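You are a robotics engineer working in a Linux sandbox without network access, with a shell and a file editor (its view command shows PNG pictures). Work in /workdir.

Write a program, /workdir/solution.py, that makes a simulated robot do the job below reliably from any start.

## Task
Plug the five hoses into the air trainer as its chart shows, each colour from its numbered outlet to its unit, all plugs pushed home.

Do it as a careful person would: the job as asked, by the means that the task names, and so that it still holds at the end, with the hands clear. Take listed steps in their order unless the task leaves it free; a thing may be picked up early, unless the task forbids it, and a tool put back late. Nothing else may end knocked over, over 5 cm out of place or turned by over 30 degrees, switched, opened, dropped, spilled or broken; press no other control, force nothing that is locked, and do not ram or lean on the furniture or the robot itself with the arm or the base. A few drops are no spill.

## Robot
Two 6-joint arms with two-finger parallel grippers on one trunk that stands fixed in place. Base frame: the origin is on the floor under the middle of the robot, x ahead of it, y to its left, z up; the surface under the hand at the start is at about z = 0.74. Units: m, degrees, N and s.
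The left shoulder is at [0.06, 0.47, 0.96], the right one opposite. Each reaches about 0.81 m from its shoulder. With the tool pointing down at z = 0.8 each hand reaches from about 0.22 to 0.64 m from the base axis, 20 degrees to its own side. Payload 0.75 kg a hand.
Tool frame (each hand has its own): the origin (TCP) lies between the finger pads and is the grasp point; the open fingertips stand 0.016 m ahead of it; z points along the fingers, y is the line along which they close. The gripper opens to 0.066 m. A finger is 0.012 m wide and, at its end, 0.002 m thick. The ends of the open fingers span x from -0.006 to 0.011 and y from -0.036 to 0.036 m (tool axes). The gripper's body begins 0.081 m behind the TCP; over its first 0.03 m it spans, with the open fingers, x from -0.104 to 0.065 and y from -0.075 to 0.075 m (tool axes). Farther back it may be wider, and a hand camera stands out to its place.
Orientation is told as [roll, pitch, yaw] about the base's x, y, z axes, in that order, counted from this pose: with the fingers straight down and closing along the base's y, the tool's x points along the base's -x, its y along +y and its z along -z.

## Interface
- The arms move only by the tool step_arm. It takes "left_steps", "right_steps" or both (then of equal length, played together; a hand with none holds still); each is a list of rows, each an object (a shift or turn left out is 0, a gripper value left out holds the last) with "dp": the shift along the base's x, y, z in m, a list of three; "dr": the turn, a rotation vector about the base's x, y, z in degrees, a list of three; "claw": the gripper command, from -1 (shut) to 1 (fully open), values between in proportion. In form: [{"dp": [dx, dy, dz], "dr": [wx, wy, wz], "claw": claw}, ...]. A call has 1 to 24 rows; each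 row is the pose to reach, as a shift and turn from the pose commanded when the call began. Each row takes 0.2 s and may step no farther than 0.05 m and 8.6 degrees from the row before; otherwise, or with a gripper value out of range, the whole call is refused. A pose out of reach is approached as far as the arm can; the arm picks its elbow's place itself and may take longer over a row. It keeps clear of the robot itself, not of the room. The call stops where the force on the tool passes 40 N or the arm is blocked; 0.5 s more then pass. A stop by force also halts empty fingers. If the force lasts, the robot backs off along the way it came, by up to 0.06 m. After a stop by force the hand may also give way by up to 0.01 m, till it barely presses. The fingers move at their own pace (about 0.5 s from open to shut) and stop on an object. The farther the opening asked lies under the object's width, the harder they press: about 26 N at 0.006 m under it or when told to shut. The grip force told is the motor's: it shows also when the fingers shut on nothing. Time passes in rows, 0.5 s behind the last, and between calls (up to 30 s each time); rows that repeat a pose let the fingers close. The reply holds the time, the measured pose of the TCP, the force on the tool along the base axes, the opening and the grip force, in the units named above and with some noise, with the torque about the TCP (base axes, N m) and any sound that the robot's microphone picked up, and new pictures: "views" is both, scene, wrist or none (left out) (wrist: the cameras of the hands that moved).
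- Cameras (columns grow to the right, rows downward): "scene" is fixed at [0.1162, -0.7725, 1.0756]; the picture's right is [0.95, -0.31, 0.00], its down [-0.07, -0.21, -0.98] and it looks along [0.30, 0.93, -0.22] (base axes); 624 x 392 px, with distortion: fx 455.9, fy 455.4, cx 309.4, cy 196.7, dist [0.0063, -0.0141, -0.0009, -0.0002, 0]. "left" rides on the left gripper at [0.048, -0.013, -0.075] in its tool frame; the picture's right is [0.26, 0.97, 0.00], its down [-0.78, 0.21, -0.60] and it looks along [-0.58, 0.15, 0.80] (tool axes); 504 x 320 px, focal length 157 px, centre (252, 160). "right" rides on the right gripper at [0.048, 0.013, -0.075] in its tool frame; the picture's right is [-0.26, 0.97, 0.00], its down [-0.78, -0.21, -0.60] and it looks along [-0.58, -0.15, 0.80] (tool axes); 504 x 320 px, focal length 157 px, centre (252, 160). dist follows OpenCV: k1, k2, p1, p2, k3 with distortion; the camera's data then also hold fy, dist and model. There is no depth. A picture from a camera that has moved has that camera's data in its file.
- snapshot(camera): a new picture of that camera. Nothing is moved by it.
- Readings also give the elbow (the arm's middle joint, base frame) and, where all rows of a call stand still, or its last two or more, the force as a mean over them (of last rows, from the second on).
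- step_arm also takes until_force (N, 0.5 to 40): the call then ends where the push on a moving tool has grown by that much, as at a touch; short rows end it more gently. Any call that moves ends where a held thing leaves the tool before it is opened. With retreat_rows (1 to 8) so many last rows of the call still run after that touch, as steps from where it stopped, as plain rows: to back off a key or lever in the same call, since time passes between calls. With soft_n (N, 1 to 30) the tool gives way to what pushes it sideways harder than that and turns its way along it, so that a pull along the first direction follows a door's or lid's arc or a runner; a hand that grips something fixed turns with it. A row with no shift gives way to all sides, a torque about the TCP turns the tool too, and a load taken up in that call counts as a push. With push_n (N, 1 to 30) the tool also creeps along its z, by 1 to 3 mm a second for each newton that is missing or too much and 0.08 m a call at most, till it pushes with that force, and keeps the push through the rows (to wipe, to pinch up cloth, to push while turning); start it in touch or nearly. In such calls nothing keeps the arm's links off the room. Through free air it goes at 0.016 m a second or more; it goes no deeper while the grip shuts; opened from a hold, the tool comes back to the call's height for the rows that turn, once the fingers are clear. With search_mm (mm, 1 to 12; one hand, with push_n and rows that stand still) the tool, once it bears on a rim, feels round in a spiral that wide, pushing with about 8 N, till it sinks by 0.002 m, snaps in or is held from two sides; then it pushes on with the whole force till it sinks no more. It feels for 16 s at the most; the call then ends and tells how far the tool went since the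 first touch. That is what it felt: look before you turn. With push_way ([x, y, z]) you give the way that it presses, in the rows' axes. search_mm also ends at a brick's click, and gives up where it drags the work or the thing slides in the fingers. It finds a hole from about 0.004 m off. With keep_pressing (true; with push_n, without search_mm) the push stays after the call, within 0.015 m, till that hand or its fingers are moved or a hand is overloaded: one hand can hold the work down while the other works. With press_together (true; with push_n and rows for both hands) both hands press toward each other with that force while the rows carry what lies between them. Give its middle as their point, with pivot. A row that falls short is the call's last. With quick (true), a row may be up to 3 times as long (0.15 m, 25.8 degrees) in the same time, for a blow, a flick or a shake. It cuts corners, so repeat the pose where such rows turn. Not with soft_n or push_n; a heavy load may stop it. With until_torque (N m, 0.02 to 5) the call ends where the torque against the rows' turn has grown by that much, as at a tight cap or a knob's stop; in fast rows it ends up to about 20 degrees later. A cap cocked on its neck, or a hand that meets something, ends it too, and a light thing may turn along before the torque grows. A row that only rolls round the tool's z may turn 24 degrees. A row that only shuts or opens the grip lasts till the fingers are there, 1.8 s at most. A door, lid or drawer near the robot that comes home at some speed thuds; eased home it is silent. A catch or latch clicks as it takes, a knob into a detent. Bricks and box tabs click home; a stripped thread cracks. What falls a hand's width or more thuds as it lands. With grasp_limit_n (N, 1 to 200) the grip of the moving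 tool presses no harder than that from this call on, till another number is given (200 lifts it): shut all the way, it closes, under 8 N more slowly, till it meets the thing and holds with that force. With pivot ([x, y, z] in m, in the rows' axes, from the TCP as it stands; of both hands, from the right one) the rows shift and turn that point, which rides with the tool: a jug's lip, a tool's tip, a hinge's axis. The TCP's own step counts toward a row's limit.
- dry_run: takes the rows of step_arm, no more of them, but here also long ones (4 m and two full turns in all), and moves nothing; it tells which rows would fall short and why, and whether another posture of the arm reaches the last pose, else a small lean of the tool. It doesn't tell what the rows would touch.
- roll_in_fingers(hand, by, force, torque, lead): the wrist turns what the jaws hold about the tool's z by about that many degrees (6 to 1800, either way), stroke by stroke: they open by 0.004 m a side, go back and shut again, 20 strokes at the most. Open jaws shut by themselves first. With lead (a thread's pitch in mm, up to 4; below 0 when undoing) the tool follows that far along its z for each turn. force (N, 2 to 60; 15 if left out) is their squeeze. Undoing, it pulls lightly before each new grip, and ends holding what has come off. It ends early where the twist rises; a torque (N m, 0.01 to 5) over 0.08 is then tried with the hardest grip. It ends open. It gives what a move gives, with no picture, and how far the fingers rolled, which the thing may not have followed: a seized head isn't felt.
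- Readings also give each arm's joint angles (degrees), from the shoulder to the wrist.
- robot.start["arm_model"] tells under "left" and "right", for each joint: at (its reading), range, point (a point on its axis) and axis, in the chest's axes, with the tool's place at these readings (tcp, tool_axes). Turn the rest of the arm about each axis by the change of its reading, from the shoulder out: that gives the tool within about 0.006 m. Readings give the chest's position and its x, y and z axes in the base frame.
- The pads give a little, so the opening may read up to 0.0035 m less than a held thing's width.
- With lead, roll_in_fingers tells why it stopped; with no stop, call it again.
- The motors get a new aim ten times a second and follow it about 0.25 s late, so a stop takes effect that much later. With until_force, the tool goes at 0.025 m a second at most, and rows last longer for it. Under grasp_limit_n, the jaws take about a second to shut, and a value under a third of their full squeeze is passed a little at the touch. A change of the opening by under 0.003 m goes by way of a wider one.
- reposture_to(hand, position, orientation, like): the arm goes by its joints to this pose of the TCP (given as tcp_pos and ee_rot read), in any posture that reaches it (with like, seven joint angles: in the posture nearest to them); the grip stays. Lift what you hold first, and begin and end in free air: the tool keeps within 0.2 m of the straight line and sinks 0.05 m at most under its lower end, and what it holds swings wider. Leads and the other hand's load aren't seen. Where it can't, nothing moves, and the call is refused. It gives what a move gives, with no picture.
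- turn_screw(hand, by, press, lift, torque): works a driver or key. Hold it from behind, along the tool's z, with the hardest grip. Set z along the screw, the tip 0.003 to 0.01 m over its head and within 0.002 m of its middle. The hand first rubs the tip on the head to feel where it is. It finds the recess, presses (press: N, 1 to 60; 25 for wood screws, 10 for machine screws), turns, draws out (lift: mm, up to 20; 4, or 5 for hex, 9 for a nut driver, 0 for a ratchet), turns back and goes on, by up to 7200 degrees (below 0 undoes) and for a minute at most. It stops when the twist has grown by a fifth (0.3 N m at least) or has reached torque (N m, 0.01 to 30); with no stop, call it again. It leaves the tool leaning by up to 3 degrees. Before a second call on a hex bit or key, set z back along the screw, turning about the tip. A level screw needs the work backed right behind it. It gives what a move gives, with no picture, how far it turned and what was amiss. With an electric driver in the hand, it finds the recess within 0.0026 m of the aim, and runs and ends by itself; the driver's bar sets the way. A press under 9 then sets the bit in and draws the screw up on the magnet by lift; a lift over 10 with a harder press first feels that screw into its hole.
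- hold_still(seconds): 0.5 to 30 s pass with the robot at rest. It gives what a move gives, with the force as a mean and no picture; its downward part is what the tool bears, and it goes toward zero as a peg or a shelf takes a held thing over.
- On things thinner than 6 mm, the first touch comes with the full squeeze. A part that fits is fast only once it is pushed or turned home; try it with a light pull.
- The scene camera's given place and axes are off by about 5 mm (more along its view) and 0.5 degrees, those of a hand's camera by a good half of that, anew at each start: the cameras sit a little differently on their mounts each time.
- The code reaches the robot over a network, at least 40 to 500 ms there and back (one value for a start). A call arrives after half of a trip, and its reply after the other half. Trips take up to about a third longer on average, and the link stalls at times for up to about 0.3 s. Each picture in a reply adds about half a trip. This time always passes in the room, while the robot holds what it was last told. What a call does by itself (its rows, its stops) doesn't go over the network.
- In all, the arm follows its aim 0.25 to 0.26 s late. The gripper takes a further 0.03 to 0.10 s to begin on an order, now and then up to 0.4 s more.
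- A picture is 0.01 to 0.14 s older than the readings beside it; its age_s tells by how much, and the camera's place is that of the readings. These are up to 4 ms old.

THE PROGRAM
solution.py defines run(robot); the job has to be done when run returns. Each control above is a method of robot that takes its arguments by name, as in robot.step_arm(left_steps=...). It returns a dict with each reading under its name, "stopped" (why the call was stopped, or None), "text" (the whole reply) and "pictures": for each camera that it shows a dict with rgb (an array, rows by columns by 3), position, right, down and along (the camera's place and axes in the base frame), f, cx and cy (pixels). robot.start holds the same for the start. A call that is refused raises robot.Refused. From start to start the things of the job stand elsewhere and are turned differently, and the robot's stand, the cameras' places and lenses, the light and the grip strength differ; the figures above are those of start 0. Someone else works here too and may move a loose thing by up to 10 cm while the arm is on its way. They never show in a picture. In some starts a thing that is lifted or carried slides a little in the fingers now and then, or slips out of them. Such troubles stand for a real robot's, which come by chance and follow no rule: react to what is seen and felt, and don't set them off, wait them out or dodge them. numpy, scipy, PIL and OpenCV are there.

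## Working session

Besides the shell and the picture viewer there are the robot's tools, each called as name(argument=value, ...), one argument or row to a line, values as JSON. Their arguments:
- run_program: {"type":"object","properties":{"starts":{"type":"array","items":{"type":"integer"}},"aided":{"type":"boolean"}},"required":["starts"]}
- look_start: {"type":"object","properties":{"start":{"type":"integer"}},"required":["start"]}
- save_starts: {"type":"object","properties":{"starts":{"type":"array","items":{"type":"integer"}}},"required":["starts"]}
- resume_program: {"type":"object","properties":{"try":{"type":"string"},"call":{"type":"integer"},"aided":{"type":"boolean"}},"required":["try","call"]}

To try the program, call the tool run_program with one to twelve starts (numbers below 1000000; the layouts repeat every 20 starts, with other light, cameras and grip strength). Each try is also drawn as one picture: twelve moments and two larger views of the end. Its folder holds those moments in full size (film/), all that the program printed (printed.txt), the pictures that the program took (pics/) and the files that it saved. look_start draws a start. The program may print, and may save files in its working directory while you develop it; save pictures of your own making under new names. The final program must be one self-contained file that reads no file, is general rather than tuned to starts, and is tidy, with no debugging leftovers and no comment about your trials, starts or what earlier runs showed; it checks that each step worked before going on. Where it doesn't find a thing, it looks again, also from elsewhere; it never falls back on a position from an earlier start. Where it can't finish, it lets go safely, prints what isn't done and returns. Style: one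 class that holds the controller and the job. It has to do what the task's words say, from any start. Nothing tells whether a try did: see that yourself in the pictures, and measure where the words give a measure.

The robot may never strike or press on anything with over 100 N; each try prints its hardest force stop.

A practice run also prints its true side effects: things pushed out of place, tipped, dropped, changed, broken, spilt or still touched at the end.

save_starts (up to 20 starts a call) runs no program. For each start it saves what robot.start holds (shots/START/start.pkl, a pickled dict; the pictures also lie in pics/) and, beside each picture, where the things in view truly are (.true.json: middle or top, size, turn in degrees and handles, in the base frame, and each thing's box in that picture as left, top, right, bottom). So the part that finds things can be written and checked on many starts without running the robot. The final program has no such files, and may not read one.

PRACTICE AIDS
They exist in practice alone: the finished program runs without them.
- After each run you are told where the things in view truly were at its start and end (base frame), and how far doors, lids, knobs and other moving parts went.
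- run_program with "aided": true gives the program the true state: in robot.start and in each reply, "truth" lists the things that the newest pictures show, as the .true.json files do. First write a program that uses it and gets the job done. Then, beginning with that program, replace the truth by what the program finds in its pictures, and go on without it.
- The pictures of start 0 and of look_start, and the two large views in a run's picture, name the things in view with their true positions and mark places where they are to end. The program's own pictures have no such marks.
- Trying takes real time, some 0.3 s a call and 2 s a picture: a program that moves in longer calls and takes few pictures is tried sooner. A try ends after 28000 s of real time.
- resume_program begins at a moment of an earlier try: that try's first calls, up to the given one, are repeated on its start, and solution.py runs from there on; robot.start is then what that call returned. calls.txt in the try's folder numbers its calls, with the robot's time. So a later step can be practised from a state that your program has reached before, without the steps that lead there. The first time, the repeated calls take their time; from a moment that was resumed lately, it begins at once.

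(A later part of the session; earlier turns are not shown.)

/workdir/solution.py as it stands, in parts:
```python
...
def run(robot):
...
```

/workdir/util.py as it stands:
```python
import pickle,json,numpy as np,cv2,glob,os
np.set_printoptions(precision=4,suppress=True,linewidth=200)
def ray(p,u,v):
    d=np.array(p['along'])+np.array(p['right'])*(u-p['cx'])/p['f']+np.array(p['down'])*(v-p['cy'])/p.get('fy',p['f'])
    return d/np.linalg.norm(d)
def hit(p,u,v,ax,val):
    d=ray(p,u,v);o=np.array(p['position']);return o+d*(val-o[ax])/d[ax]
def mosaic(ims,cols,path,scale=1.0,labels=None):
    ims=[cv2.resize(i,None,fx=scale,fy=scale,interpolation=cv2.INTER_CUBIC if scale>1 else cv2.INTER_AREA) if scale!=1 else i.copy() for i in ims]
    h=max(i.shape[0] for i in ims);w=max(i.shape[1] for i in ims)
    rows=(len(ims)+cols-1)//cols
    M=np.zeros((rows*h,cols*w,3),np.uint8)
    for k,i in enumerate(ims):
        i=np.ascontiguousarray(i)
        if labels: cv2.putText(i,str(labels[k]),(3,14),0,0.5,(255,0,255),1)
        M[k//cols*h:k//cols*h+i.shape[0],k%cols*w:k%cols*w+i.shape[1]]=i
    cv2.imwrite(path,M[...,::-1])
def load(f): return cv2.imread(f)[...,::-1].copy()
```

```bash
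cd /workdir; mkdir -p src; cat > src/00_head.py <<'E'
"""Plug five hoses into the air trainer as its chart shows.

All planning is done in the trainer's frame: the origin lies on the table under
the middle outlet, x points into the sockets, y to the left and z up (metres).
Each hand camera locates itself against the trainer's printed features, which
corrects the arm's own, rather rough, pose readings.
"""
from types import SimpleNamespace as Record

import cv2
import numpy as np
from scipy import ndimage
from scipy.optimize import linear_sum_assignment
from scipy.spatial.transform import Rotation


class HosePlugger:
    """The controller and the job."""

    HANDS = ("left", "right")

    # The trainer. Sockets are listed from left to right.
    SOCKET_Y = np.array([303, 228, 153, 72, 36, 0, -36, -72, -152, -232]) / 1000
    SOCKET_Z = 0.044
    OUTLETS = (3, 4, 5, 6, 7)
    UNITS = (0, 1, 2, 8, 9)
    DIM = dict(ring=9.55, hole=3.3, nw=11.15, n0=17.9, n1=40.1, uw=31, u0=21, u1=39, cx=117.4, by0=-54, by1=69, bz=284, bp=35.2, bh=4.6, py0=-206, py1=206, pz0=126, pz1=348, px=-2, pl0=-280, pl1=346)

    # One finger as three convex parts (mm, tool axes, y counted from its pad).
    FINGER = (
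        [[7.9, 0.8, 18.5], [-1.35, 0.1, 15.8], [-27.5, 7.45, -56.1], [18.75, 24.8, -35.7]],
        [[24.85, 16.5, -43.5], [26.4, 26.2, -44.5], [27.9, 26.2, -49.7], [26.0, 27.1, -54.7],
         [21.5, 27.1, -58.9], [20.0, 20.0, -37.85], [-29.2, 8.2, -57.5]],
        [[19.1, 27.2, -59.0], [18.8, 27.5, -82.2], [-18.5, 7.8, -59.3], [-19.4, 8.1, -96.1]],
    )
    FULL_OPENING = 0.066
    TOOL_DOWN = np.diag([-1.0, 1.0, -1.0])
    JOINTS = [0, 1, 3, 4, 5, 6]
    STICTION = np.radians([0.22, 0.85, 0.38, 0.15, 0.2, 0.15])

E
cat > src/10_geom.py <<'E'
    # ---------------------------------------------------------------- geometry

    @staticmethod
    def frame(rotation, position):
        """A 4 x 4 pose."""
        pose = np.eye(4)
        pose[:3, :3], pose[:3, 3] = rotation, position
        return pose

    @classmethod
    def nudged(cls, pose, twist):
        """The pose shifted by twist[:3] and turned about its origin by twist[3:]."""
        turn = Rotation.from_rotvec(twist[3:]).as_matrix() if len(twist) > 3 else np.eye(3)
        return cls.frame(turn @ pose[:3, :3], pose[:3, 3] + twist[:3])

    @staticmethod
    def twist(start, end):
        """The shift and turn that take one pose to another."""
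        turn = Rotation.from_matrix(end[:3, :3] @ start[:3, :3].T).as_rotvec()
        return np.r_[end[:3, 3] - start[:3, 3], turn]

    @staticmethod
    def carry(pose, points):
        """Points given in a pose's frame, in the frame that the pose is given in."""
        return np.asarray(points) @ pose[:3, :3].T + pose[:3, 3]

    @staticmethod
    def unit(vectors):
        return vectors / (np.linalg.norm(vectors, axis=-1, keepdims=True) + 1e-12)

    @staticmethod
    def project(view, points, camera=None):
        """Pixels of points; those behind the camera land far outside the picture."""
        camera = view.camera if camera is None else camera
        local = (points - camera[..., None, :3, 3]) @ camera[..., :3, :3]
        return local[..., :2] / np.maximum(local[..., 2:], 1e-4) * view.focal + view.centre

    @staticmethod
    def sample(image, pixels):
        """Bilinear values of a float image; zero outside it."""
        flat = np.clip(pixels, -9, 9999).reshape(-1, 2).astype(np.float32)
        count = len(flat)
        grid = np.pad(flat, ((0, 1024 - count % 1024), (0, 0))).reshape(-1, 1024, 2)
        values = cv2.remap(image, grid, None, cv2.INTER_LINEAR)
        return values.reshape(-1, *image.shape[2:])[:count].reshape(pixels.shape[:-1] + image.shape[2:])

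    @classmethod
    def hull_distance(cls, pixels, corners):
        """Signed distance of pixels from the convex hull of corners, negative inside."""
        hull = corners[cv2.convexHull(corners.astype(np.float32), returnPoints=False)[:, 0]]
        normals = cls.unit(np.roll(hull, -1, 0) - hull)[:, ::-1] * [1, -1]
        return (pixels @ normals.T - (hull * normals).sum(1)).max(-1)

    @staticmethod
    def slopes(function, values, step):
        """A function's value and its derivatives (last axis) by finite differences."""
        here = function(values)
        steps = np.eye(len(values)) * step
        return here, np.stack([(function(values + s) - here) / s.sum() for s in steps], -1)

    def best_guess(self, score, mean, covariance, count, rounds=7):
        """Maximise a score by sampling ever more closely round the best samples."""
        zero = np.zeros(len(mean))
        guesses = mean + self.random.multivariate_normal(zero, covariance, count)
        for _ in range(rounds):
            best = guesses[np.argsort(-score(guesses))[:max(20, count // 60)]]
            spread = self.random.multivariate_normal(zero, 0.3 * np.cov(best.T), count // 2)
            guesses = np.vstack([best, best[self.random.integers(len(best), size=count // 2)] + spread])
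        return guesses[0]

    # -------------------------------------------------------------- kinematics

    def make_arm(self, hand):
        """Everything that is known about one arm."""
        start = self.robot.start
        model = start["arm_model"][hand]
        chest = self.frame(np.array(start["chest axes"]).T, start["chest position"])
        tool_axes = Rotation.from_matrix(np.array(model["tool_axes"]).T).as_matrix()
        arm = Record(
            name=hand,
            home_joints=np.radians(model["at"])[self.JOINTS],
            home=chest @ self.frame(tool_axes, model["tcp"]),
            limits=np.radians(model["range"])[self.JOINTS],
            points=self.carry(chest, np.array(model["point"])[self.JOINTS]),
            axes=self.unit(np.array(model["axis"])[self.JOINTS] @ chest[:3, :3].T),
            fixes=[], weights=None, gram=None)
        self.note_readings(arm, start)
        picture = start["pictures"][hand]
        axes = Rotation.from_matrix(np.array([picture[k] for k in ("right", "down", "along")]).T)
        arm.mount = np.linalg.inv(arm.reading) @ self.frame(axes.as_matrix(), picture["position"])
        arm.side = np.sign(arm.points[0, 1])
        return arm

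    def note_readings(self, arm, reply):
        turn = Rotation.from_euler("xyz", reply[arm.name + "_ee_rot"], degrees=True).as_matrix()
        arm.reading = self.frame(turn @ self.TOOL_DOWN, reply[arm.name + "_tcp_pos"])
        told = np.radians(reply[arm.name + "_joint angles"])[self.JOINTS]
        arm.joints = self.inverse(arm, arm.reading, told)[0]
        arm.opening = reply[arm.name + "_width"]
        arm.force = np.array(reply.get(arm.name + "_mean force", reply[arm.name + "_ft_force"]))

    def forward(self, arm, joints):
        """The tool's pose as the motors would read it, and the Jacobian (base frame)."""
        turn, shift, axes, points = np.eye(3), np.zeros(3), [], []
        steps = Rotation.from_rotvec(arm.axes * (joints - arm.home_joints)[:, None]).as_matrix()
        for axis, point, step in zip(arm.axes, arm.points, steps):
            axes.append(turn @ axis)
            points.append(turn @ point + shift)
            turn, shift = turn @ step, shift + turn @ (point - step @ point)
        pose = self.frame(turn, shift) @ arm.home
        return pose, np.hstack([np.cross(axes, pose[:3, 3] - np.array(points)), axes]).T

    def inverse(self, arm, pose, joints):
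        """Joint angles near the given ones for a pose, and whether they reach it."""
        for _ in range(30):
            here, jacobian = self.forward(arm, joints)
            miss = self.twist(here, pose)
            if np.abs(miss).max() < 2e-5:
                break
            step = np.linalg.solve(jacobian.T @ jacobian + 1e-5 * np.eye(6), jacobian.T @ miss)
            joints = joints + step * min(1, 0.4 / np.abs(step).max())
        return joints, np.abs(miss).max() < 3e-4

E
cat > src/20_loc.py <<'E'
    # ----------------------------------------------------------------- cameras

    def make_view(self, arm, picture):
        return Record(arm=arm, image=picture["rgb"].astype(np.float32), focal=picture["f"],
                      centre=np.array([picture["cx"], picture["cy"]]) - 0.5,
                      joints=arm.joints, opening=arm.opening)

    def finger_outlines(self, view, mount):
        """The corners of the fingers' parts in a picture."""
        return [self.project(view, (np.array(part) / 1000 + [0, view.opening / 2, 0]) * [1, side, 1], mount)
                for side in (-1, 1) for part in self.FINGER]

    def finger_mask(self, view, mount):
        mask = np.zeros(view.image.shape[:2], np.uint8)
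        for corners in self.finger_outlines(view, mount):
            cv2.fillConvexPoly(mask, cv2.convexHull((corners * 16).astype(np.int32)), 1, shift=4)
        return mask

    def find_edges(self, view, pixels, normals, tints, reach):
        """Offset along each normal at which its tint drops most, and the contrast there."""
        offsets = np.arange(-reach - 1.5, reach + 1.6, 0.5)
        colours = self.sample(view.image, pixels[:, None] + normals[:, None] * offsets[:, None])
        profile = (colours * tints[:, None]).sum(-1) / (colours.mean((1, 2))[:, None] + 10)
        drop = -ndimage.gaussian_filter1d(profile, 1.2, axis=1, order=1, mode="nearest")[:, 2:-2]
        offsets = offsets[3:-3]
        left, middle, right = drop[:, :-2], drop[:, 1:-1], drop[:, 2:]
        peaks = np.where((middle >= left) & (middle > right), middle, 0)
        best = np.arange(len(pixels)), np.argmax(peaks * np.exp(-0.5 * (offsets / reach) ** 2), 1)
        bend = np.maximum(2 * middle[best] - left[best] - right[best], 1e-9)
        return offsets[best[1]] + 0.25 * np.clip((right[best] - left[best]) / bend, -1, 1), 4 * peaks[best]

    def calibrate_mount(self, arm, views):
        """Find the camera's true place on the hand from the fingers' outlines."""
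        spread = np.r_[np.full(3, 0.002), np.full(3, 0.003)]
        outlines = []
        for view in views:
            dark = cv2.GaussianBlur(view.image.max(2), (0, 0), 0.8)
            expected = self.finger_mask(view, arm.mount) > 0
            level = (np.median(dark[expected]) + np.median(dark[~expected])) / 2
            solid = ndimage.binary_fill_holes(ndimage.binary_opening(dark < level))
            near = ndimage.distance_transform_edt(~expected) < 25
            rim = solid & ~ndimage.binary_erosion(solid) & near
            rows, columns = (index[::3] + 6 for index in np.nonzero(rim[6:-6, 6:-6]))
            slope = np.stack(np.gradient(ndimage.gaussian_filter(solid * 1.0, 1.5))[::-1], -1)
            pixels, normals = np.c_[columns, rows], -self.unit(slope[rows, columns])
            offset, _ = self.find_edges(view, pixels, normals, np.full((len(rows), 3), -1.0), 2.0)
            outlines.append(pixels + normals * offset[:, None])

        def misfit(change):
            mount = self.nudged(arm.mount, change)
            return np.concatenate([
                np.min([self.hull_distance(pixels, part) for part in self.finger_outlines(view, mount)], 0)
                for view, pixels in zip(views, outlines)])

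        change = np.zeros(6)
        for scale in np.geomspace(10, 0.3, 16):
            miss, slope = self.slopes(misfit, change, 1e-6)
            weighted = slope.T / (scale ** 2 + miss ** 2) / (1 + (miss / (4 * scale)) ** 2) / 9
            change -= np.linalg.solve(weighted @ slope + np.diag(spread ** -2),
                                      weighted @ miss + change / spread ** 2)
        if np.sum(np.abs(miss) < 0.6) < 130 * len(views):
            return False
        arm.mount = self.nudged(arm.mount, change)
        return True

    # ------------------------------------------------- locating at the trainer

    def trainer_edges(self):
        """Points on the trainer's printed edges, with outward normals and the tint that drops there."""
        d = Record(**{k: v / 1000 for k, v in self.DIM.items()})
        bright, yellow, grey = np.full(3, 1 / 3), np.array([0.7, 0.7, -1.4]), np.array([0.6, -1.5, 0.0])
        rows = []

        def line(x, start, end, tint, depth, spacing):
            start, end = np.array(start), np.array(end)
            count = max(1, round(np.linalg.norm(end - start) / spacing))
            along = self.unit(end - start)
            for share in (np.arange(count) + 0.8) / (count + 0.6):
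                rows.append([x, *(start + share * (end - start)), 0, along[1], -along[0], *tint, depth])

        def box(x, y0, y1, z0, z1, *look):
            corners = [(y0, z0), (y1, z0), (y1, z1), (y0, z1)]
            for start, end in zip(corners, corners[1:] + corners[:1]):
                line(x, start, end, *look)

        z = self.SOCKET_Z
        for index, y in enumerate(self.SOCKET_Y):
            for radius, count, tint in ((d.ring, 20, yellow), (d.hole, 10, -bright)):
                for angle in np.arange(count) * 2 * np.pi / count:
                    out = np.array([0, np.cos(angle), np.sin(angle)])
                    rows.append([*([0, y, z] + radius * out), *out, *tint, 0.003])
            if index in self.OUTLETS:
                box(0, y - d.nw, y + d.nw, z + d.n0, z + d.n1, bright, 0.002, 0.0045)
            else:
                line(0, (y - d.uw, z + d.u0), (y + d.uw, z + d.u0), 2 * bright, 0.002, 0.0045)
                line(0, (y + d.uw, z + d.u1), (y - d.uw, z + d.u1), 2 * bright, 0.002, 0.0045)
        for row in range(len(self.OUTLETS)):
            middle = d.bz - row * d.bp
            box(d.cx, d.by0, d.by1, middle - d.bh, middle + d.bh, [-0.2, -0.2, -0.6], 0.0045, 0.008)
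        box(d.cx, d.py0, d.py1, d.pz0, d.pz1, bright, 0.004, 0.01)
        line(d.px, (d.pl0, 0), (d.pl1, 0), grey, 0.004, 0.008)
        rows = np.array(rows)
        return Record(points=rows[:, :3], normals=rows[:, 3:6], tints=rows[:, 6:9], depths=rows[:, 9:])

    def visible_edges(self, view, camera):
        """Which of the trainer's edge points are neither behind the fingers nor the valves."""
        points, eye = self.edges.points, camera[:3, 3]
        over_valves = eye[2] + (points[:, 2] - eye[2]) * (0.02 - eye[0]) / (points[:, 0] - eye[0]) > 0.115
        return (self.sample(view.clear, self.project(view, points, camera)) > 0.99) & (
            over_valves | (points[:, 0] < 0.01))

    def search_trainer(self, view, tool, covariance):
        """A rough correction of the tool's pose that lays the trainer over the picture."""
        edges = self.edges
        points, tints = edges.points[::3], edges.tints[::3]
        across = (edges.normals * edges.depths)[::3]
        precision = np.linalg.inv(covariance)

        def score(changes):
            poses = np.tile(tool, (len(changes), 1, 1))
            poses[:, :3, :3] = Rotation.from_rotvec(changes[:, 3:]).as_matrix() @ tool[:3, :3]
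            poses[:, :3, 3] += changes[:, :3]
            inner, outer = (self.project(view, points + s * across, poses @ view.arm.mount) for s in (-1, 1))
            inside, outside = self.sample(view.image, inner), self.sample(view.image, outer)
            contrast = ((inside - outside) * tints).sum(-1) / ((inside + outside).mean(-1) / 2 + 10)
            seen = self.sample(view.clear, inner) * self.sample(view.clear, outer)
            surprise = ((changes @ precision) * changes).sum(1)
            return (np.clip(contrast / 0.4, -0.5, 1) * seen).sum(1) - 0.3 * surprise

        return self.best_guess(score, np.zeros(6), 2 * covariance, 9000 if covariance[1, 1] > 1e-4 else 1500, 10)

    def fit_trainer(self, view, tool, covariance, change):
        """Refine a correction of the tool's pose on the trainer's edges."""
        edges, precision = self.edges, np.linalg.inv(covariance)
        for reach in (4.0, 3.0, 2.5, 2.0, 1.5, 1.5):
            camera = self.nudged(tool, change) @ view.arm.mount
            use = np.flatnonzero(self.visible_edges(view, camera))
            if len(use) < 20:
                return None
            points = edges.points[use]
            pixels, slope = self.slopes(
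                lambda c: self.project(view, points, self.nudged(tool, c) @ view.arm.mount), change, 1e-6)
            along, out = (self.project(view, points + 1e-4 * way, camera) - pixels
                          for way in (np.cross(edges.normals[use], [1, 0, 0]), edges.normals[use]))
            normals = self.unit(along)[:, ::-1] * [1, -1]
            size = (normals * out).sum(1) * edges.depths[use, 0] / 1e-4
            normals *= np.sign(size)[:, None]
            offset, contrast = self.find_edges(view, pixels, normals, edges.tints[use], reach)
            trust = np.clip((contrast - 0.05) / 0.15, 0, 1) * np.clip(np.abs(size) / 2, 0, 1) ** 2
            slope = (slope * normals[:, :, None]).sum(1)
            wanted = offset + slope @ change
            for scale in (reach, reach / 2, reach / 3):
                miss = wanted - slope @ change
                weighted = slope.T * trust / (1 + (miss / scale) ** 2) ** 2 / 0.6 ** 2
                change = np.linalg.solve(weighted @ slope + precision, weighted @ wanted)
        matched = (np.abs(wanted - slope @ change) < 0.7) & (contrast > 0.1)
        return Record(change=change, information=weighted @ slope, pull=weighted @ wanted,
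                      matched=int(matched.sum()), share=matched.mean(),
                      dev=(use, pixels + normals * offset[:, None], normals, trust, matched))

E
cat > dev.py <<'E'
import os
os.environ.setdefault('OMP_NUM_THREADS','1');os.environ.setdefault('OPENBLAS_NUM_THREADS','1')
from util import *
from types import SimpleNamespace as Record
from scipy.spatial.transform import Rotation as Rot
def source(): return ''.join(open(f).read() for f in sorted(glob.glob('/workdir/src/*.py')))
open('/workdir/tmp/built.py','w').write(source())
import sys;sys.path.insert(0,'/workdir/tmp')
from built import HosePlugger as H
E
cat > loc1.py <<'E'
from dev import *
import time
out=[]
for d in sorted(glob.glob('runs/005_*')):
    L=pickle.load(open(d+'/log.pkl','rb'))
    s=H.__new__(H);s.robot=Record(start=L[0][2]);s.random=np.random.default_rng(0);s.edges=s.trainer_edges()
    W=s.frame(np.eye(3),[-0.52,0,-0.74])
    for h in ('right','left'):
        arm=s.make_arm(h);V=[];F=[]
        for t,k,o in L:
            if h+'_steps' in k and t in('look','finger'):
                s.note_readings(arm,o);v=s.make_view(arm,o['pictures'][h]);v.reading=arm.reading;v.truth=o['truth'];(V if t=='look' else F).append(v)
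        m0=arm.mount;ok=s.calibrate_mount(arm,F);print(d,h,ok,s.twist(m0,arm.mount)*1000)
        e=np.zeros(6);msg=''
        for i,v in enumerate(V):
            v.clear=cv2.erode(1-s.finger_mask(v,arm.mount),np.ones((7,7)),borderValue=0).astype('f4')
            tool=W@v.reading
            tool=s.nudged(tool,np.r_[e[:3],tool[:3,:3]@e[3:]])
            C=np.diag(np.array([.03,.07,.006,.04,.04,.04] if i==0 else [.005,.005,.005,.012,.012,.012])**2)
            t0=time.time();c=s.search_trainer(v,tool,C);f=s.fit_trainer(v,tool,C,c)
            if f is None: msg+=' None';continue
            msg+=f' {f.matched}/{f.share:.2f}'
            v.tool=s.nudged(tool,f.change);v.camera=v.tool@arm.mount;v.fit=f;v.run=d;v.i=i
            if i<3: e=s.twist(W@v.reading,v.tool);e[3:]=tool[:3,:3].T@e[3:]
            v.image=v.image.astype('u1');v.clear=v.clear.astype('u1');out.append(v)
        print(msg)
pickle.dump(out,open('tmp/views.pkl','wb'))
E
time python3 loc1.py
```

```text
runs/005_start1 right True [-0.3203 -3.1701  3.3843  3.0929  3.0377  5.1086]
 571/0.78 434/0.75 215/0.81 81/0.76 114/0.79 210/0.83 119/0.89 366/0.86 225/0.86 103/0.90 211/0.83
runs/005_start1 left True [ 2.8284  2.7817 -0.5667  3.4021  2.11    0.9182]
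 677/0.80 601/0.81 380/0.78 222/0.77 155/0.86 263/0.88 287/0.93 384/0.79 273/0.84 183/0.86 338/0.84
runs/005_start10 right True [ 3.1543 -0.1587 -1.3752  0.0983 -1.9181  0.9792]
 575/0.90 420/0.83 213/0.84 14/0.42 78/0.85 173/0.79 80/0.96 282/0.80 167/0.81 63/0.86 146/0.91
runs/005_start10 left True [ 0.8198  0.8003 -0.7982 -1.946   1.1255  2.0155]
 602/0.72 615/0.78 482/0.77 279/0.77 221/0.83 157/0.88 321/0.91 316/0.79 319/0.81 214/0.87 362/0.85
runs/005_start11 right True [-3.0274 -0.5939  4.1186  0.9212 -0.3337 -2.3376]
 639/0.76 545/0.81 299/0.75 169/0.76 156/0.83 281/0.86 240/0.93 396/0.84 298/0.81 176/0.88 356/0.89
runs/005_start11 left True [-3.1141  0.8645  0.6592  4.3566 -6.9807 -1.6185]
 615/0.80 502/0.80 243/0.84 135/0.88 130/0.90 190/0.81 191/0.95 345/0.79 206/0.77 153/0.97 240/0.89
runs/005_start13 right True [-1.6286 -2.8298  2.6789  3.4175  3.748  -1.0799]
 642/0.80 483/0.77 268/0.81 176/0.86 110/0.77 323/0.89 207/0.92 340/0.83 294/0.76 150/0.89 272/0.81
runs/005_start13 left True [-2.1274 -1.293  -1.2279  2.417   4.1661 -1.5081]
 677/0.80 594/0.79 302/0.80 141/0.79 124/0.81 279/0.86 277/0.94 351/0.80 286/0.79 200/0.97 282/0.89
runs/005_start16 right True [-1.7364  2.1355 -2.0698 -3.5258 -0.316   1.1567]
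 610/0.84 435/0.74 254/0.84 143/0.79 121/0.74 301/0.91 132/0.89 386/0.89 314/0.90 145/0.95 261/0.88
runs/005_start16 left True [-0.1249 -2.3209 -2.6359  3.45   -4.1618 -1.0351]
 639/0.84 511/0.76 233/0.74 203/0.83 147/0.80 269/0.89 198/0.90 419/0.90 287/0.84 221/0.96 368/0.91
runs/005_start19 right True [-0.5117  0.3601 -0.4037  0.2108  0.3064  5.4541]
 598/0.80 462/0.75 216/0.74 137/0.65 151/0.75 329/0.87 146/0.89 388/0.86 351/0.89 143/0.89 317/0.84
runs/005_start19 left True [ 0.3434 -0.0762 -0.4485 -1.8144  2.0344  0.1249]
 672/0.84 545/0.78 257/0.77 198/0.80 160/0.83 262/0.84 214/0.91 419/0.87 299/0.88 214/0.96 357/0.91
runs/005_start3 right True [ 3.6016  1.4711 -4.3256  0.3186 -4.7649  0.7428]
 682/0.85 531/0.79 343/0.73 250/0.75 265/0.87 243/0.88 221/0.93 391/0.91 345/0.91 275/0.89 398/0.89
runs/005_start3 left True [ 1.2587 -1.0384 -0.6992  1.7368 -1.0188  0.1205]
 526/0.84 460/0.82 259/0.76 107/0.82 123/0.83 190/0.81 86/0.96 360/0.84 210/0.89 99/0.88 167/0.83
runs/005_start4 right True [ 0.5743 -4.0679  1.6717  2.034  -3.259   0.5532]
 585/0.77 498/0.78 257/0.78 133/0.84 98/0.73 292/0.89 210/0.93 334/0.79 294/0.82 145/0.91 253/0.84
runs/005_start4 left True [-0.4631 -1.1501 -0.5147  3.3233  3.4221 -2.3488]
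 644/0.77 563/0.80 334/0.83 116/0.81 124/0.81 235/0.85 266/0.93 359/0.82 245/0.80 184/0.90 265/0.89
runs/005_start7 right True [ 1.7412  0.4305 -3.577  -4.5828  2.2196  2.2001]
 633/0.76 636/0.83 435/0.78 227/0.75 210/0.88 173/0.86 300/0.88 327/0.83 301/0.86 219/0.86 367/0.87
runs/005_start7 left True [-0.6796 -0.1639 -0.0638 -0.9568  3.5165 -0.5514]
 494/0.81 404/0.77 202/0.71 65/0.77 116/0.77 156/0.77 123/0.84 260/0.76 163/0.87 80/0.85 153/0.81
runs/005_start8 right True [ 0.4271 -1.771   1.0916 -3.3816  1.7994 -1.2904]
 536/0.82 371/0.74 185/0.74 86/0.86 90/0.78 191/0.81 119/0.90 251/0.82 190/0.79 78/0.90 148/0.90
runs/005_start8 left True [ 0.9197  0.6898  2.8343  3.4201  4.7372 -2.0293]
 687/0.81 633/0.82 408/0.79 237/0.78 161/0.78 240/0.88 299/0.92 395/0.81 278/0.86 190/0.89 350/0.87
real	1m45.893s
user	1m48.630s
sys	0m8.742s
```

```bash
cd /workdir; cat > ba.py <<'E'
from dev import *
V=[v for v in pickle.load(open('tmp/views.pkl','rb')) if v.fit.matched>60]
s=H.__new__(H);s.random=np.random.default_rng(0)
keys=list(H.DIM);free=[0,1,2,4,6,8,9]
x=np.r_[[H.DIM[k] for k in keys],H.SOCKET_Y[free]*1000]
def setx(x):
    s.DIM=dict(zip(keys,x));s.SOCKET_Y=H.SOCKET_Y.copy();s.SOCKET_Y[free]=x[len(keys):]/1000;return s.trainer_edges()
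C=np.diag(np.array([.005,.005,.005,.012,.012,.012])**2)
for it in range(4):
    s.edges=setx(x);dP=np.stack([(setx(x+1e-3*e).points-s.edges.points)/1e-3 for e in np.eye(len(x))]);setx(x)
    A=np.eye(len(x))*1e-3;b=np.zeros(len(x));R=[]
    for v in V:
        w=Record(**vars(v));w.image=v.image.astype('f4');w.clear=v.clear.astype('f4')
        f=s.fit_trainer(w,v.tool,C,np.zeros(6));v.tool=s.nudged(v.tool,f.change);v.camera=v.tool@v.arm.mount;v.fit=f
        use,px,n,tr,m=f.dev;P=s.edges.points[use]
        p0,Jc=s.slopes(lambda c:s.project(v,P,s.nudged(v.tool,c)@v.arm.mount),np.zeros(6),1e-6)
        r=((px-p0)*n).sum(1);Jc=(Jc*n[:,:,None]).sum(1);Jm=(((s.project(v,P+dP[:,use]*1e-3)-p0)/1e-3)*n).sum(-1).T
        wt=tr/(1+(r/.6)**2)**2;R.append(r[tr>.5])
        Hcc=Jc.T*wt@Jc+np.linalg.inv(C)*.01;Hmc=Jm.T*wt@Jc
        A+=Jm.T*wt@Jm-Hmc@np.linalg.solve(Hcc,Hmc.T);b+=Jm.T*wt@r-Hmc@np.linalg.solve(Hcc,Jc.T*wt@r)
    print(np.median(abs(np.concatenate(R))),np.mean([v.fit.share for v in V]))
    if it<3: x=x+np.linalg.solve(A,b)
print(dict(zip(keys,x.round(2).tolist())),x[len(keys):].round(2))
pickle.dump(V,open('tmp/views2.pkl','wb'))
ims=[]
for v in [V[i] for i in (0,3,4,9)]:
    im=cv2.resize(v.image,None,fx=1.5,fy=1.5);use,px,n,tr,m=v.fit.dev
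    for p,a in zip(s.project(v,s.edges.points[use]),m): cv2.circle(im,tuple(((p+.5)*1.5-.5).round().astype(int)),1,(0,255,0) if a else (255,0,0),-1)
    ims.append(im)
mosaic(ims,2,'tmp/a.png')
E
time python3 ba.py
```

```text
0.2635562861322425 0.8381734746019608
0.15707198397029942 0.89579580927406
0.13617209065579727 0.9056794141463202
0.12688153558736048 0.9104352320950438
{'ring': 9.34, 'hole': 3.04, 'nw': 11.24, 'n0': 17.69, 'n1': 40.09, 'uw': 29.73, 'u0': 21.3, 'u1': 38.56, 'cx': 115.74, 'by0': -54.51, 'by1': 69.36, 'bz': 278.26, 'bp': 35.13, 'bh': 4.62, 'py0': -201.21, 'py1': 204.46, 'pz0': 122.14, 'pz1': 342.03, 'px': -3.47, 'pl0': -277.86, 'pl1': 344.04} [ 302.83  227.86  152.92   35.99  -35.98 -151.95 -231.99]
real	0m7.238s
user	0m6.812s
sys	0m0.416s
```

View /workdir/tmp/a.png

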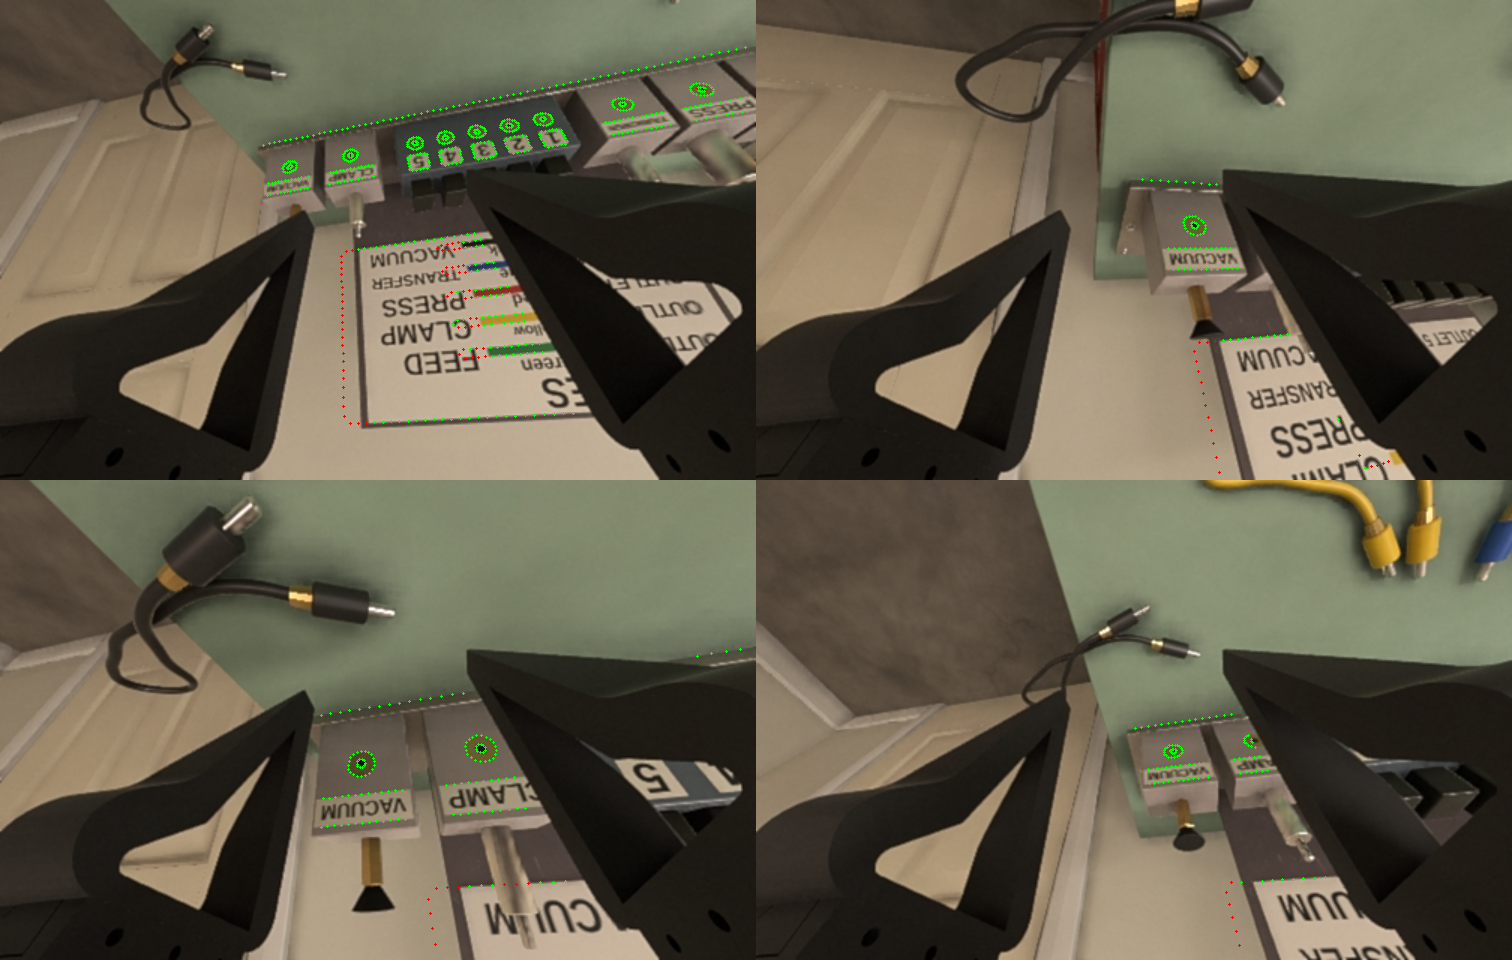

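```bash
cd /workdir; sed -i 's/    DIM = .*/    DIM = dict(ring=9.34, hole=3.04, nw=11.24, n0=17.7, n1=40.1, uw=29.7, u0=21.3, u1=38.6, cx=115.7, by0=-20, by1=103, bz=278.3, bp=35.13, bh=4.62, py0=-171, py1=238, pz0=122.1, pz1=342, px=-3.5, pl0=-278, pl1=344)/' src/00_head.py; sed -i 's/range(4):/range(7):/; s/it<3/it<6/' ba.py; python3 ba.py
cat > err.py <<'E'
from dev import *
from scipy.optimize import minimize
V=pickle.load(open('tmp/views2.pkl','rb'));s=H.__new__(H)
off={1:(0,.1),3:(.05,-.05),4:(0,.05),7:(0,-.05),8:(0,.1),10:(0,.15),11:(0,0),13:(0,.05),16:(.05,.05),19:(.05,.05)}
G={}
for v in V:
    o=off[int(v.run.split('start')[1])];W=s.frame(np.eye(3),[-0.5-o[0],0.05-o[1],-0.74])
    v.e=s.twist(W@v.reading,v.tool);G.setdefault((v.run,v.arm.name),[]).append(v)
for k,g in G.items():
    e=np.array([v.e for v in g])*[1e3,1e3,1e3,57.3,57.3,57.3];print(k[0][9:],k[1],e.mean(0).round(1),e.std(0).round(1))
m=np.mean([v.e for v in V],0);print(m);m[3:]=0
def feats(v):
    T,J=s.forward(v.arm,v.joints);R=T[:3,:3];Z=np.zeros((3,3));I=np.eye(3)
    return [*[J[:,i:i+1] for i in range(6)],*[J[:,i:i+1]*J[2,i] for i in (1,2,3,4)],np.r_[I,Z],np.r_[Z,I],np.r_[R,Z],np.r_[Z,R]],J
D=[]
for g in G.values():
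    F=[feats(v) for v in g];Ks=[]
    for i in range(len(F[0][0])):
        P=np.vstack([f[0][i] for f in F]);Ks.append(P@P.T)
    from scipy.linalg import block_diag as bd
    for i in range(6): Ks.append(bd(*[f[1][:,i:i+1]@f[1][:,i:i+1].T for f in F]))
    Ks.append(np.kron(np.eye(len(g)),np.diag([1,1,1,0,0,0.])));Ks.append(np.kron(np.eye(len(g)),np.diag([0,0,0,1,1,1.])))
    Q=np.array([v.joints for v in g])
    for i in range(6):
        P=np.vstack([f[1][:,i:i+1] for f in F]);Ks.append(P@P.T*np.kron(np.exp(-.5*(Q[:,i,None]-Q[:,i])**2/.7**2),np.ones((6,6))))
    k=np.exp(-.5*((Q[:,None]-Q)**2).sum(-1)/1.)
    Ks.append(np.kron(k,np.diag([1,1,1,0,0,0.])));Ks.append(np.kron(k,np.diag([0,0,0,1,1,1.])))
    D.append((np.array(Ks),bd(*[np.linalg.inv(v.fit.information*4+np.eye(6)) for v in g]),np.concatenate([v.e-m for v in g])))
def nll(x):
    t=0;gr=0
    for Ks,N,y in D:
        K=np.tensordot(np.exp(2*x),Ks,1)+N;Ki=np.linalg.inv(K);a=Ki@y;t+=.5*y@a+.5*np.linalg.slogdet(K)[1];gr=gr+np.tensordot(Ks,Ki-np.outer(a,a),2)*np.exp(2*x)
    return t,gr
r=minimize(nll,np.full(len(D[0][0]),np.log(.003)),jac=True,method='L-BFGS-B');x=np.exp(r.x)*1000
for n,a in zip('joint grav baseP baseR toolP toolR whiteJ whitePR smoothJ smoothPR'.split(),np.split(x,[6,10,11,12,13,14,20,22,28])): print(n,a.round(2))
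E
python3 err.py
```

```text
0.13029864901005328 0.9690624395230897
0.1229956797481782 0.9801800325109851
0.12226017290466268 0.9814460881605044
0.12255982405056562 0.9812562927932581
0.12251938971349603 0.9813084914488863
0.12245562258535168 0.9814263286483909
0.12259687964611735 0.9814665060926627
{'ring': 9.33, 'hole': 3.03, 'nw': 11.24, 'n0': 17.7, 'n1': 40.11, 'uw': 29.51, 'u0': 21.32, 'u1': 38.57, 'cx': 116.28, 'by0': -20.03, 'by1': 102.51, 'bz': 278.18, 'bp': 35.18, 'bh': 4.65, 'py0': -172.21, 'py1': 238.08, 'pz0': 121.84, 'pz1': 342.18, 'px': -3.55, 'pl0': -275.83, 'pl1': 345.44} [ 302.83  227.87  152.93   35.98  -35.99 -151.93 -231.94]
start1 right [ 1.5  0.3 -4.8 -1.5  0.6  3.8] [0.9 1.1 0.9 1.2 0.8 0.5]
start1 left [ 0.3  5.6 -3.3 -1.6  1.6  1.6] [1.1 1.7 1.5 0.2 0.4 0.4]
start10 right [-2.8  5.9 -4.2 -0.  -0.5  4.2] [1.6 0.8 1.3 1.2 0.8 0.2]
start10 left [ 3.2  2.6 -4.4  2.7 -1.6 -1.9] [1.3 2.1 2.  0.3 0.6 0.5]
start11 right [-1.8  5.8 -2.   2.6  0.2 -3.2] [0.9 0.8 0.9 0.7 0.4 0.4]
start11 left [ 0.7  3.9 -3.  -0.   0.7 -1. ] [0.5 0.5 0.8 0.5 0.4 0.3]
start13 right [-5.9  8.6 -2.7  4.8  0.5 -3.6] [2.8 1.4 2.8 0.4 0.8 0.8]
start13 left [-3.3 -5.  -2.5 -1.8 -1.4  1.2] [2.  1.7 0.8 0.7 0.4 0.7]
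start16 right [ 1.5  0.9 -4.2  1.1  0.8 -2.6] [0.9 0.9 1.5 0.4 0.7 0.2]
start16 left [ 3.4  8.1 -6.2  1.6  1.1 -2. ] [1.9 1.8 1.2 0.9 0.6 0.7]
start19 right [-5.7  7.6 -1.6  3.9  0.8 -0. ] [2.7 2.1 3.1 0.6 1.1 0.6]
start19 left [ 0.9  1.3 -4.   0.3 -0.4 -0.3] [0.7 0.9 0.9 0.1 0.3 0.2]
start3 right [ 0.3  1.2 -5.6  0.6  0.1 -0.6] [0.8 1.1 1.1 0.1 0.2 0.3]
start3 left [ 6.4  4.1 -3.   2.9 -1.4 -0.5] [2.  2.9 3.2 0.6 0.9 0.8]
start4 right [-0.   3.4 -3.4  1.4  0.2 -3. ] [0.3 0.4 0.5 0.7 0.3 0.3]
start4 left [ 3.   6.6 -3.6  1.3  0.7 -0.9] [1.3 0.6 1.1 0.3 0.5 0.5]
start7 right [ 2.2  2.3 -3.  -1.4 -0.2  2.2] [0.9 1.  1.3 0.3 0.3 0.3]
start7 left [ 1.7  2.2 -3.3  0.5 -0.7  0.4] [0.9 1.5 1.2 0.5 0.3 0.4]
start8 right [ 3.8 -3.7 -3.7 -0.1  1.8 -2. ] [2.1 1.7 1.9 0.2 0.6 0.5]
start8 left [-1.2 -0.4 -3.7 -0.4 -0.9 -0.9] [1.1 1.1 0.5 0.1 0.3 0.3]
[ 0.0004  0.0031 -0.0036  0.0149  0.0018 -0.0085]
joint [ 7.88  0.08  4.78 28.79 23.55 42.86]
grav [4.97 1.65 0.2  0.16]
baseP [2.95]
baseR [2.95]
toolP [0.]
toolR [1.33]
whiteJ [0.39 0.14 0.11 0.26 0.48 0.3 ]
whitePR [0.   0.58]
smoothJ [1.5  0.   0.   0.   1.05 0.  ]
smoothPR [0.39 1.6 ]
```

```bash
cd /workdir; cat > o2.py <<'E'
from dev import *
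V=pickle.load(open('tmp/views2.pkl','rb'));s=H.__new__(H)
def ortho(vs,X):
    A=[]
    for v in vs:
        uv=s.project(v,X.reshape(-1,3)).reshape(*X.shape[:2],2);im=s.sample(v.image.astype('f4'),uv);im[s.sample(v.clear.astype('f4'),uv)<1]=np.nan;A.append(im)
    return np.nan_to_num(np.nanmean(A,0)).astype('u1')
Y,Z=np.meshgrid(np.arange(0.36,-0.30,-0.0005),np.arange(0.16,0.06,-0.0005))
ims=[ortho([v for v in V if v.i in(1,2,3,4)][:40],np.stack([Y*0+x,Y,Z],-1)) for x in (0.015,0.03)]
Y,X=np.meshgrid(np.arange(0.66,-0.44,-0.000834),np.arange(0.1,-0.4,-0.000834))
ims.append(ortho([v for v in V if v.i in(9,10) and v.run.endswith('start7')],np.stack([X,Y,Y*0],-1)))
im=np.vstack([i[:,:1319] for i in ims]);cv2.imwrite('tmp/a.png',im[...,::-1])
E
python3 o2.py 2>/dev/null
```

```text
(no output)
```

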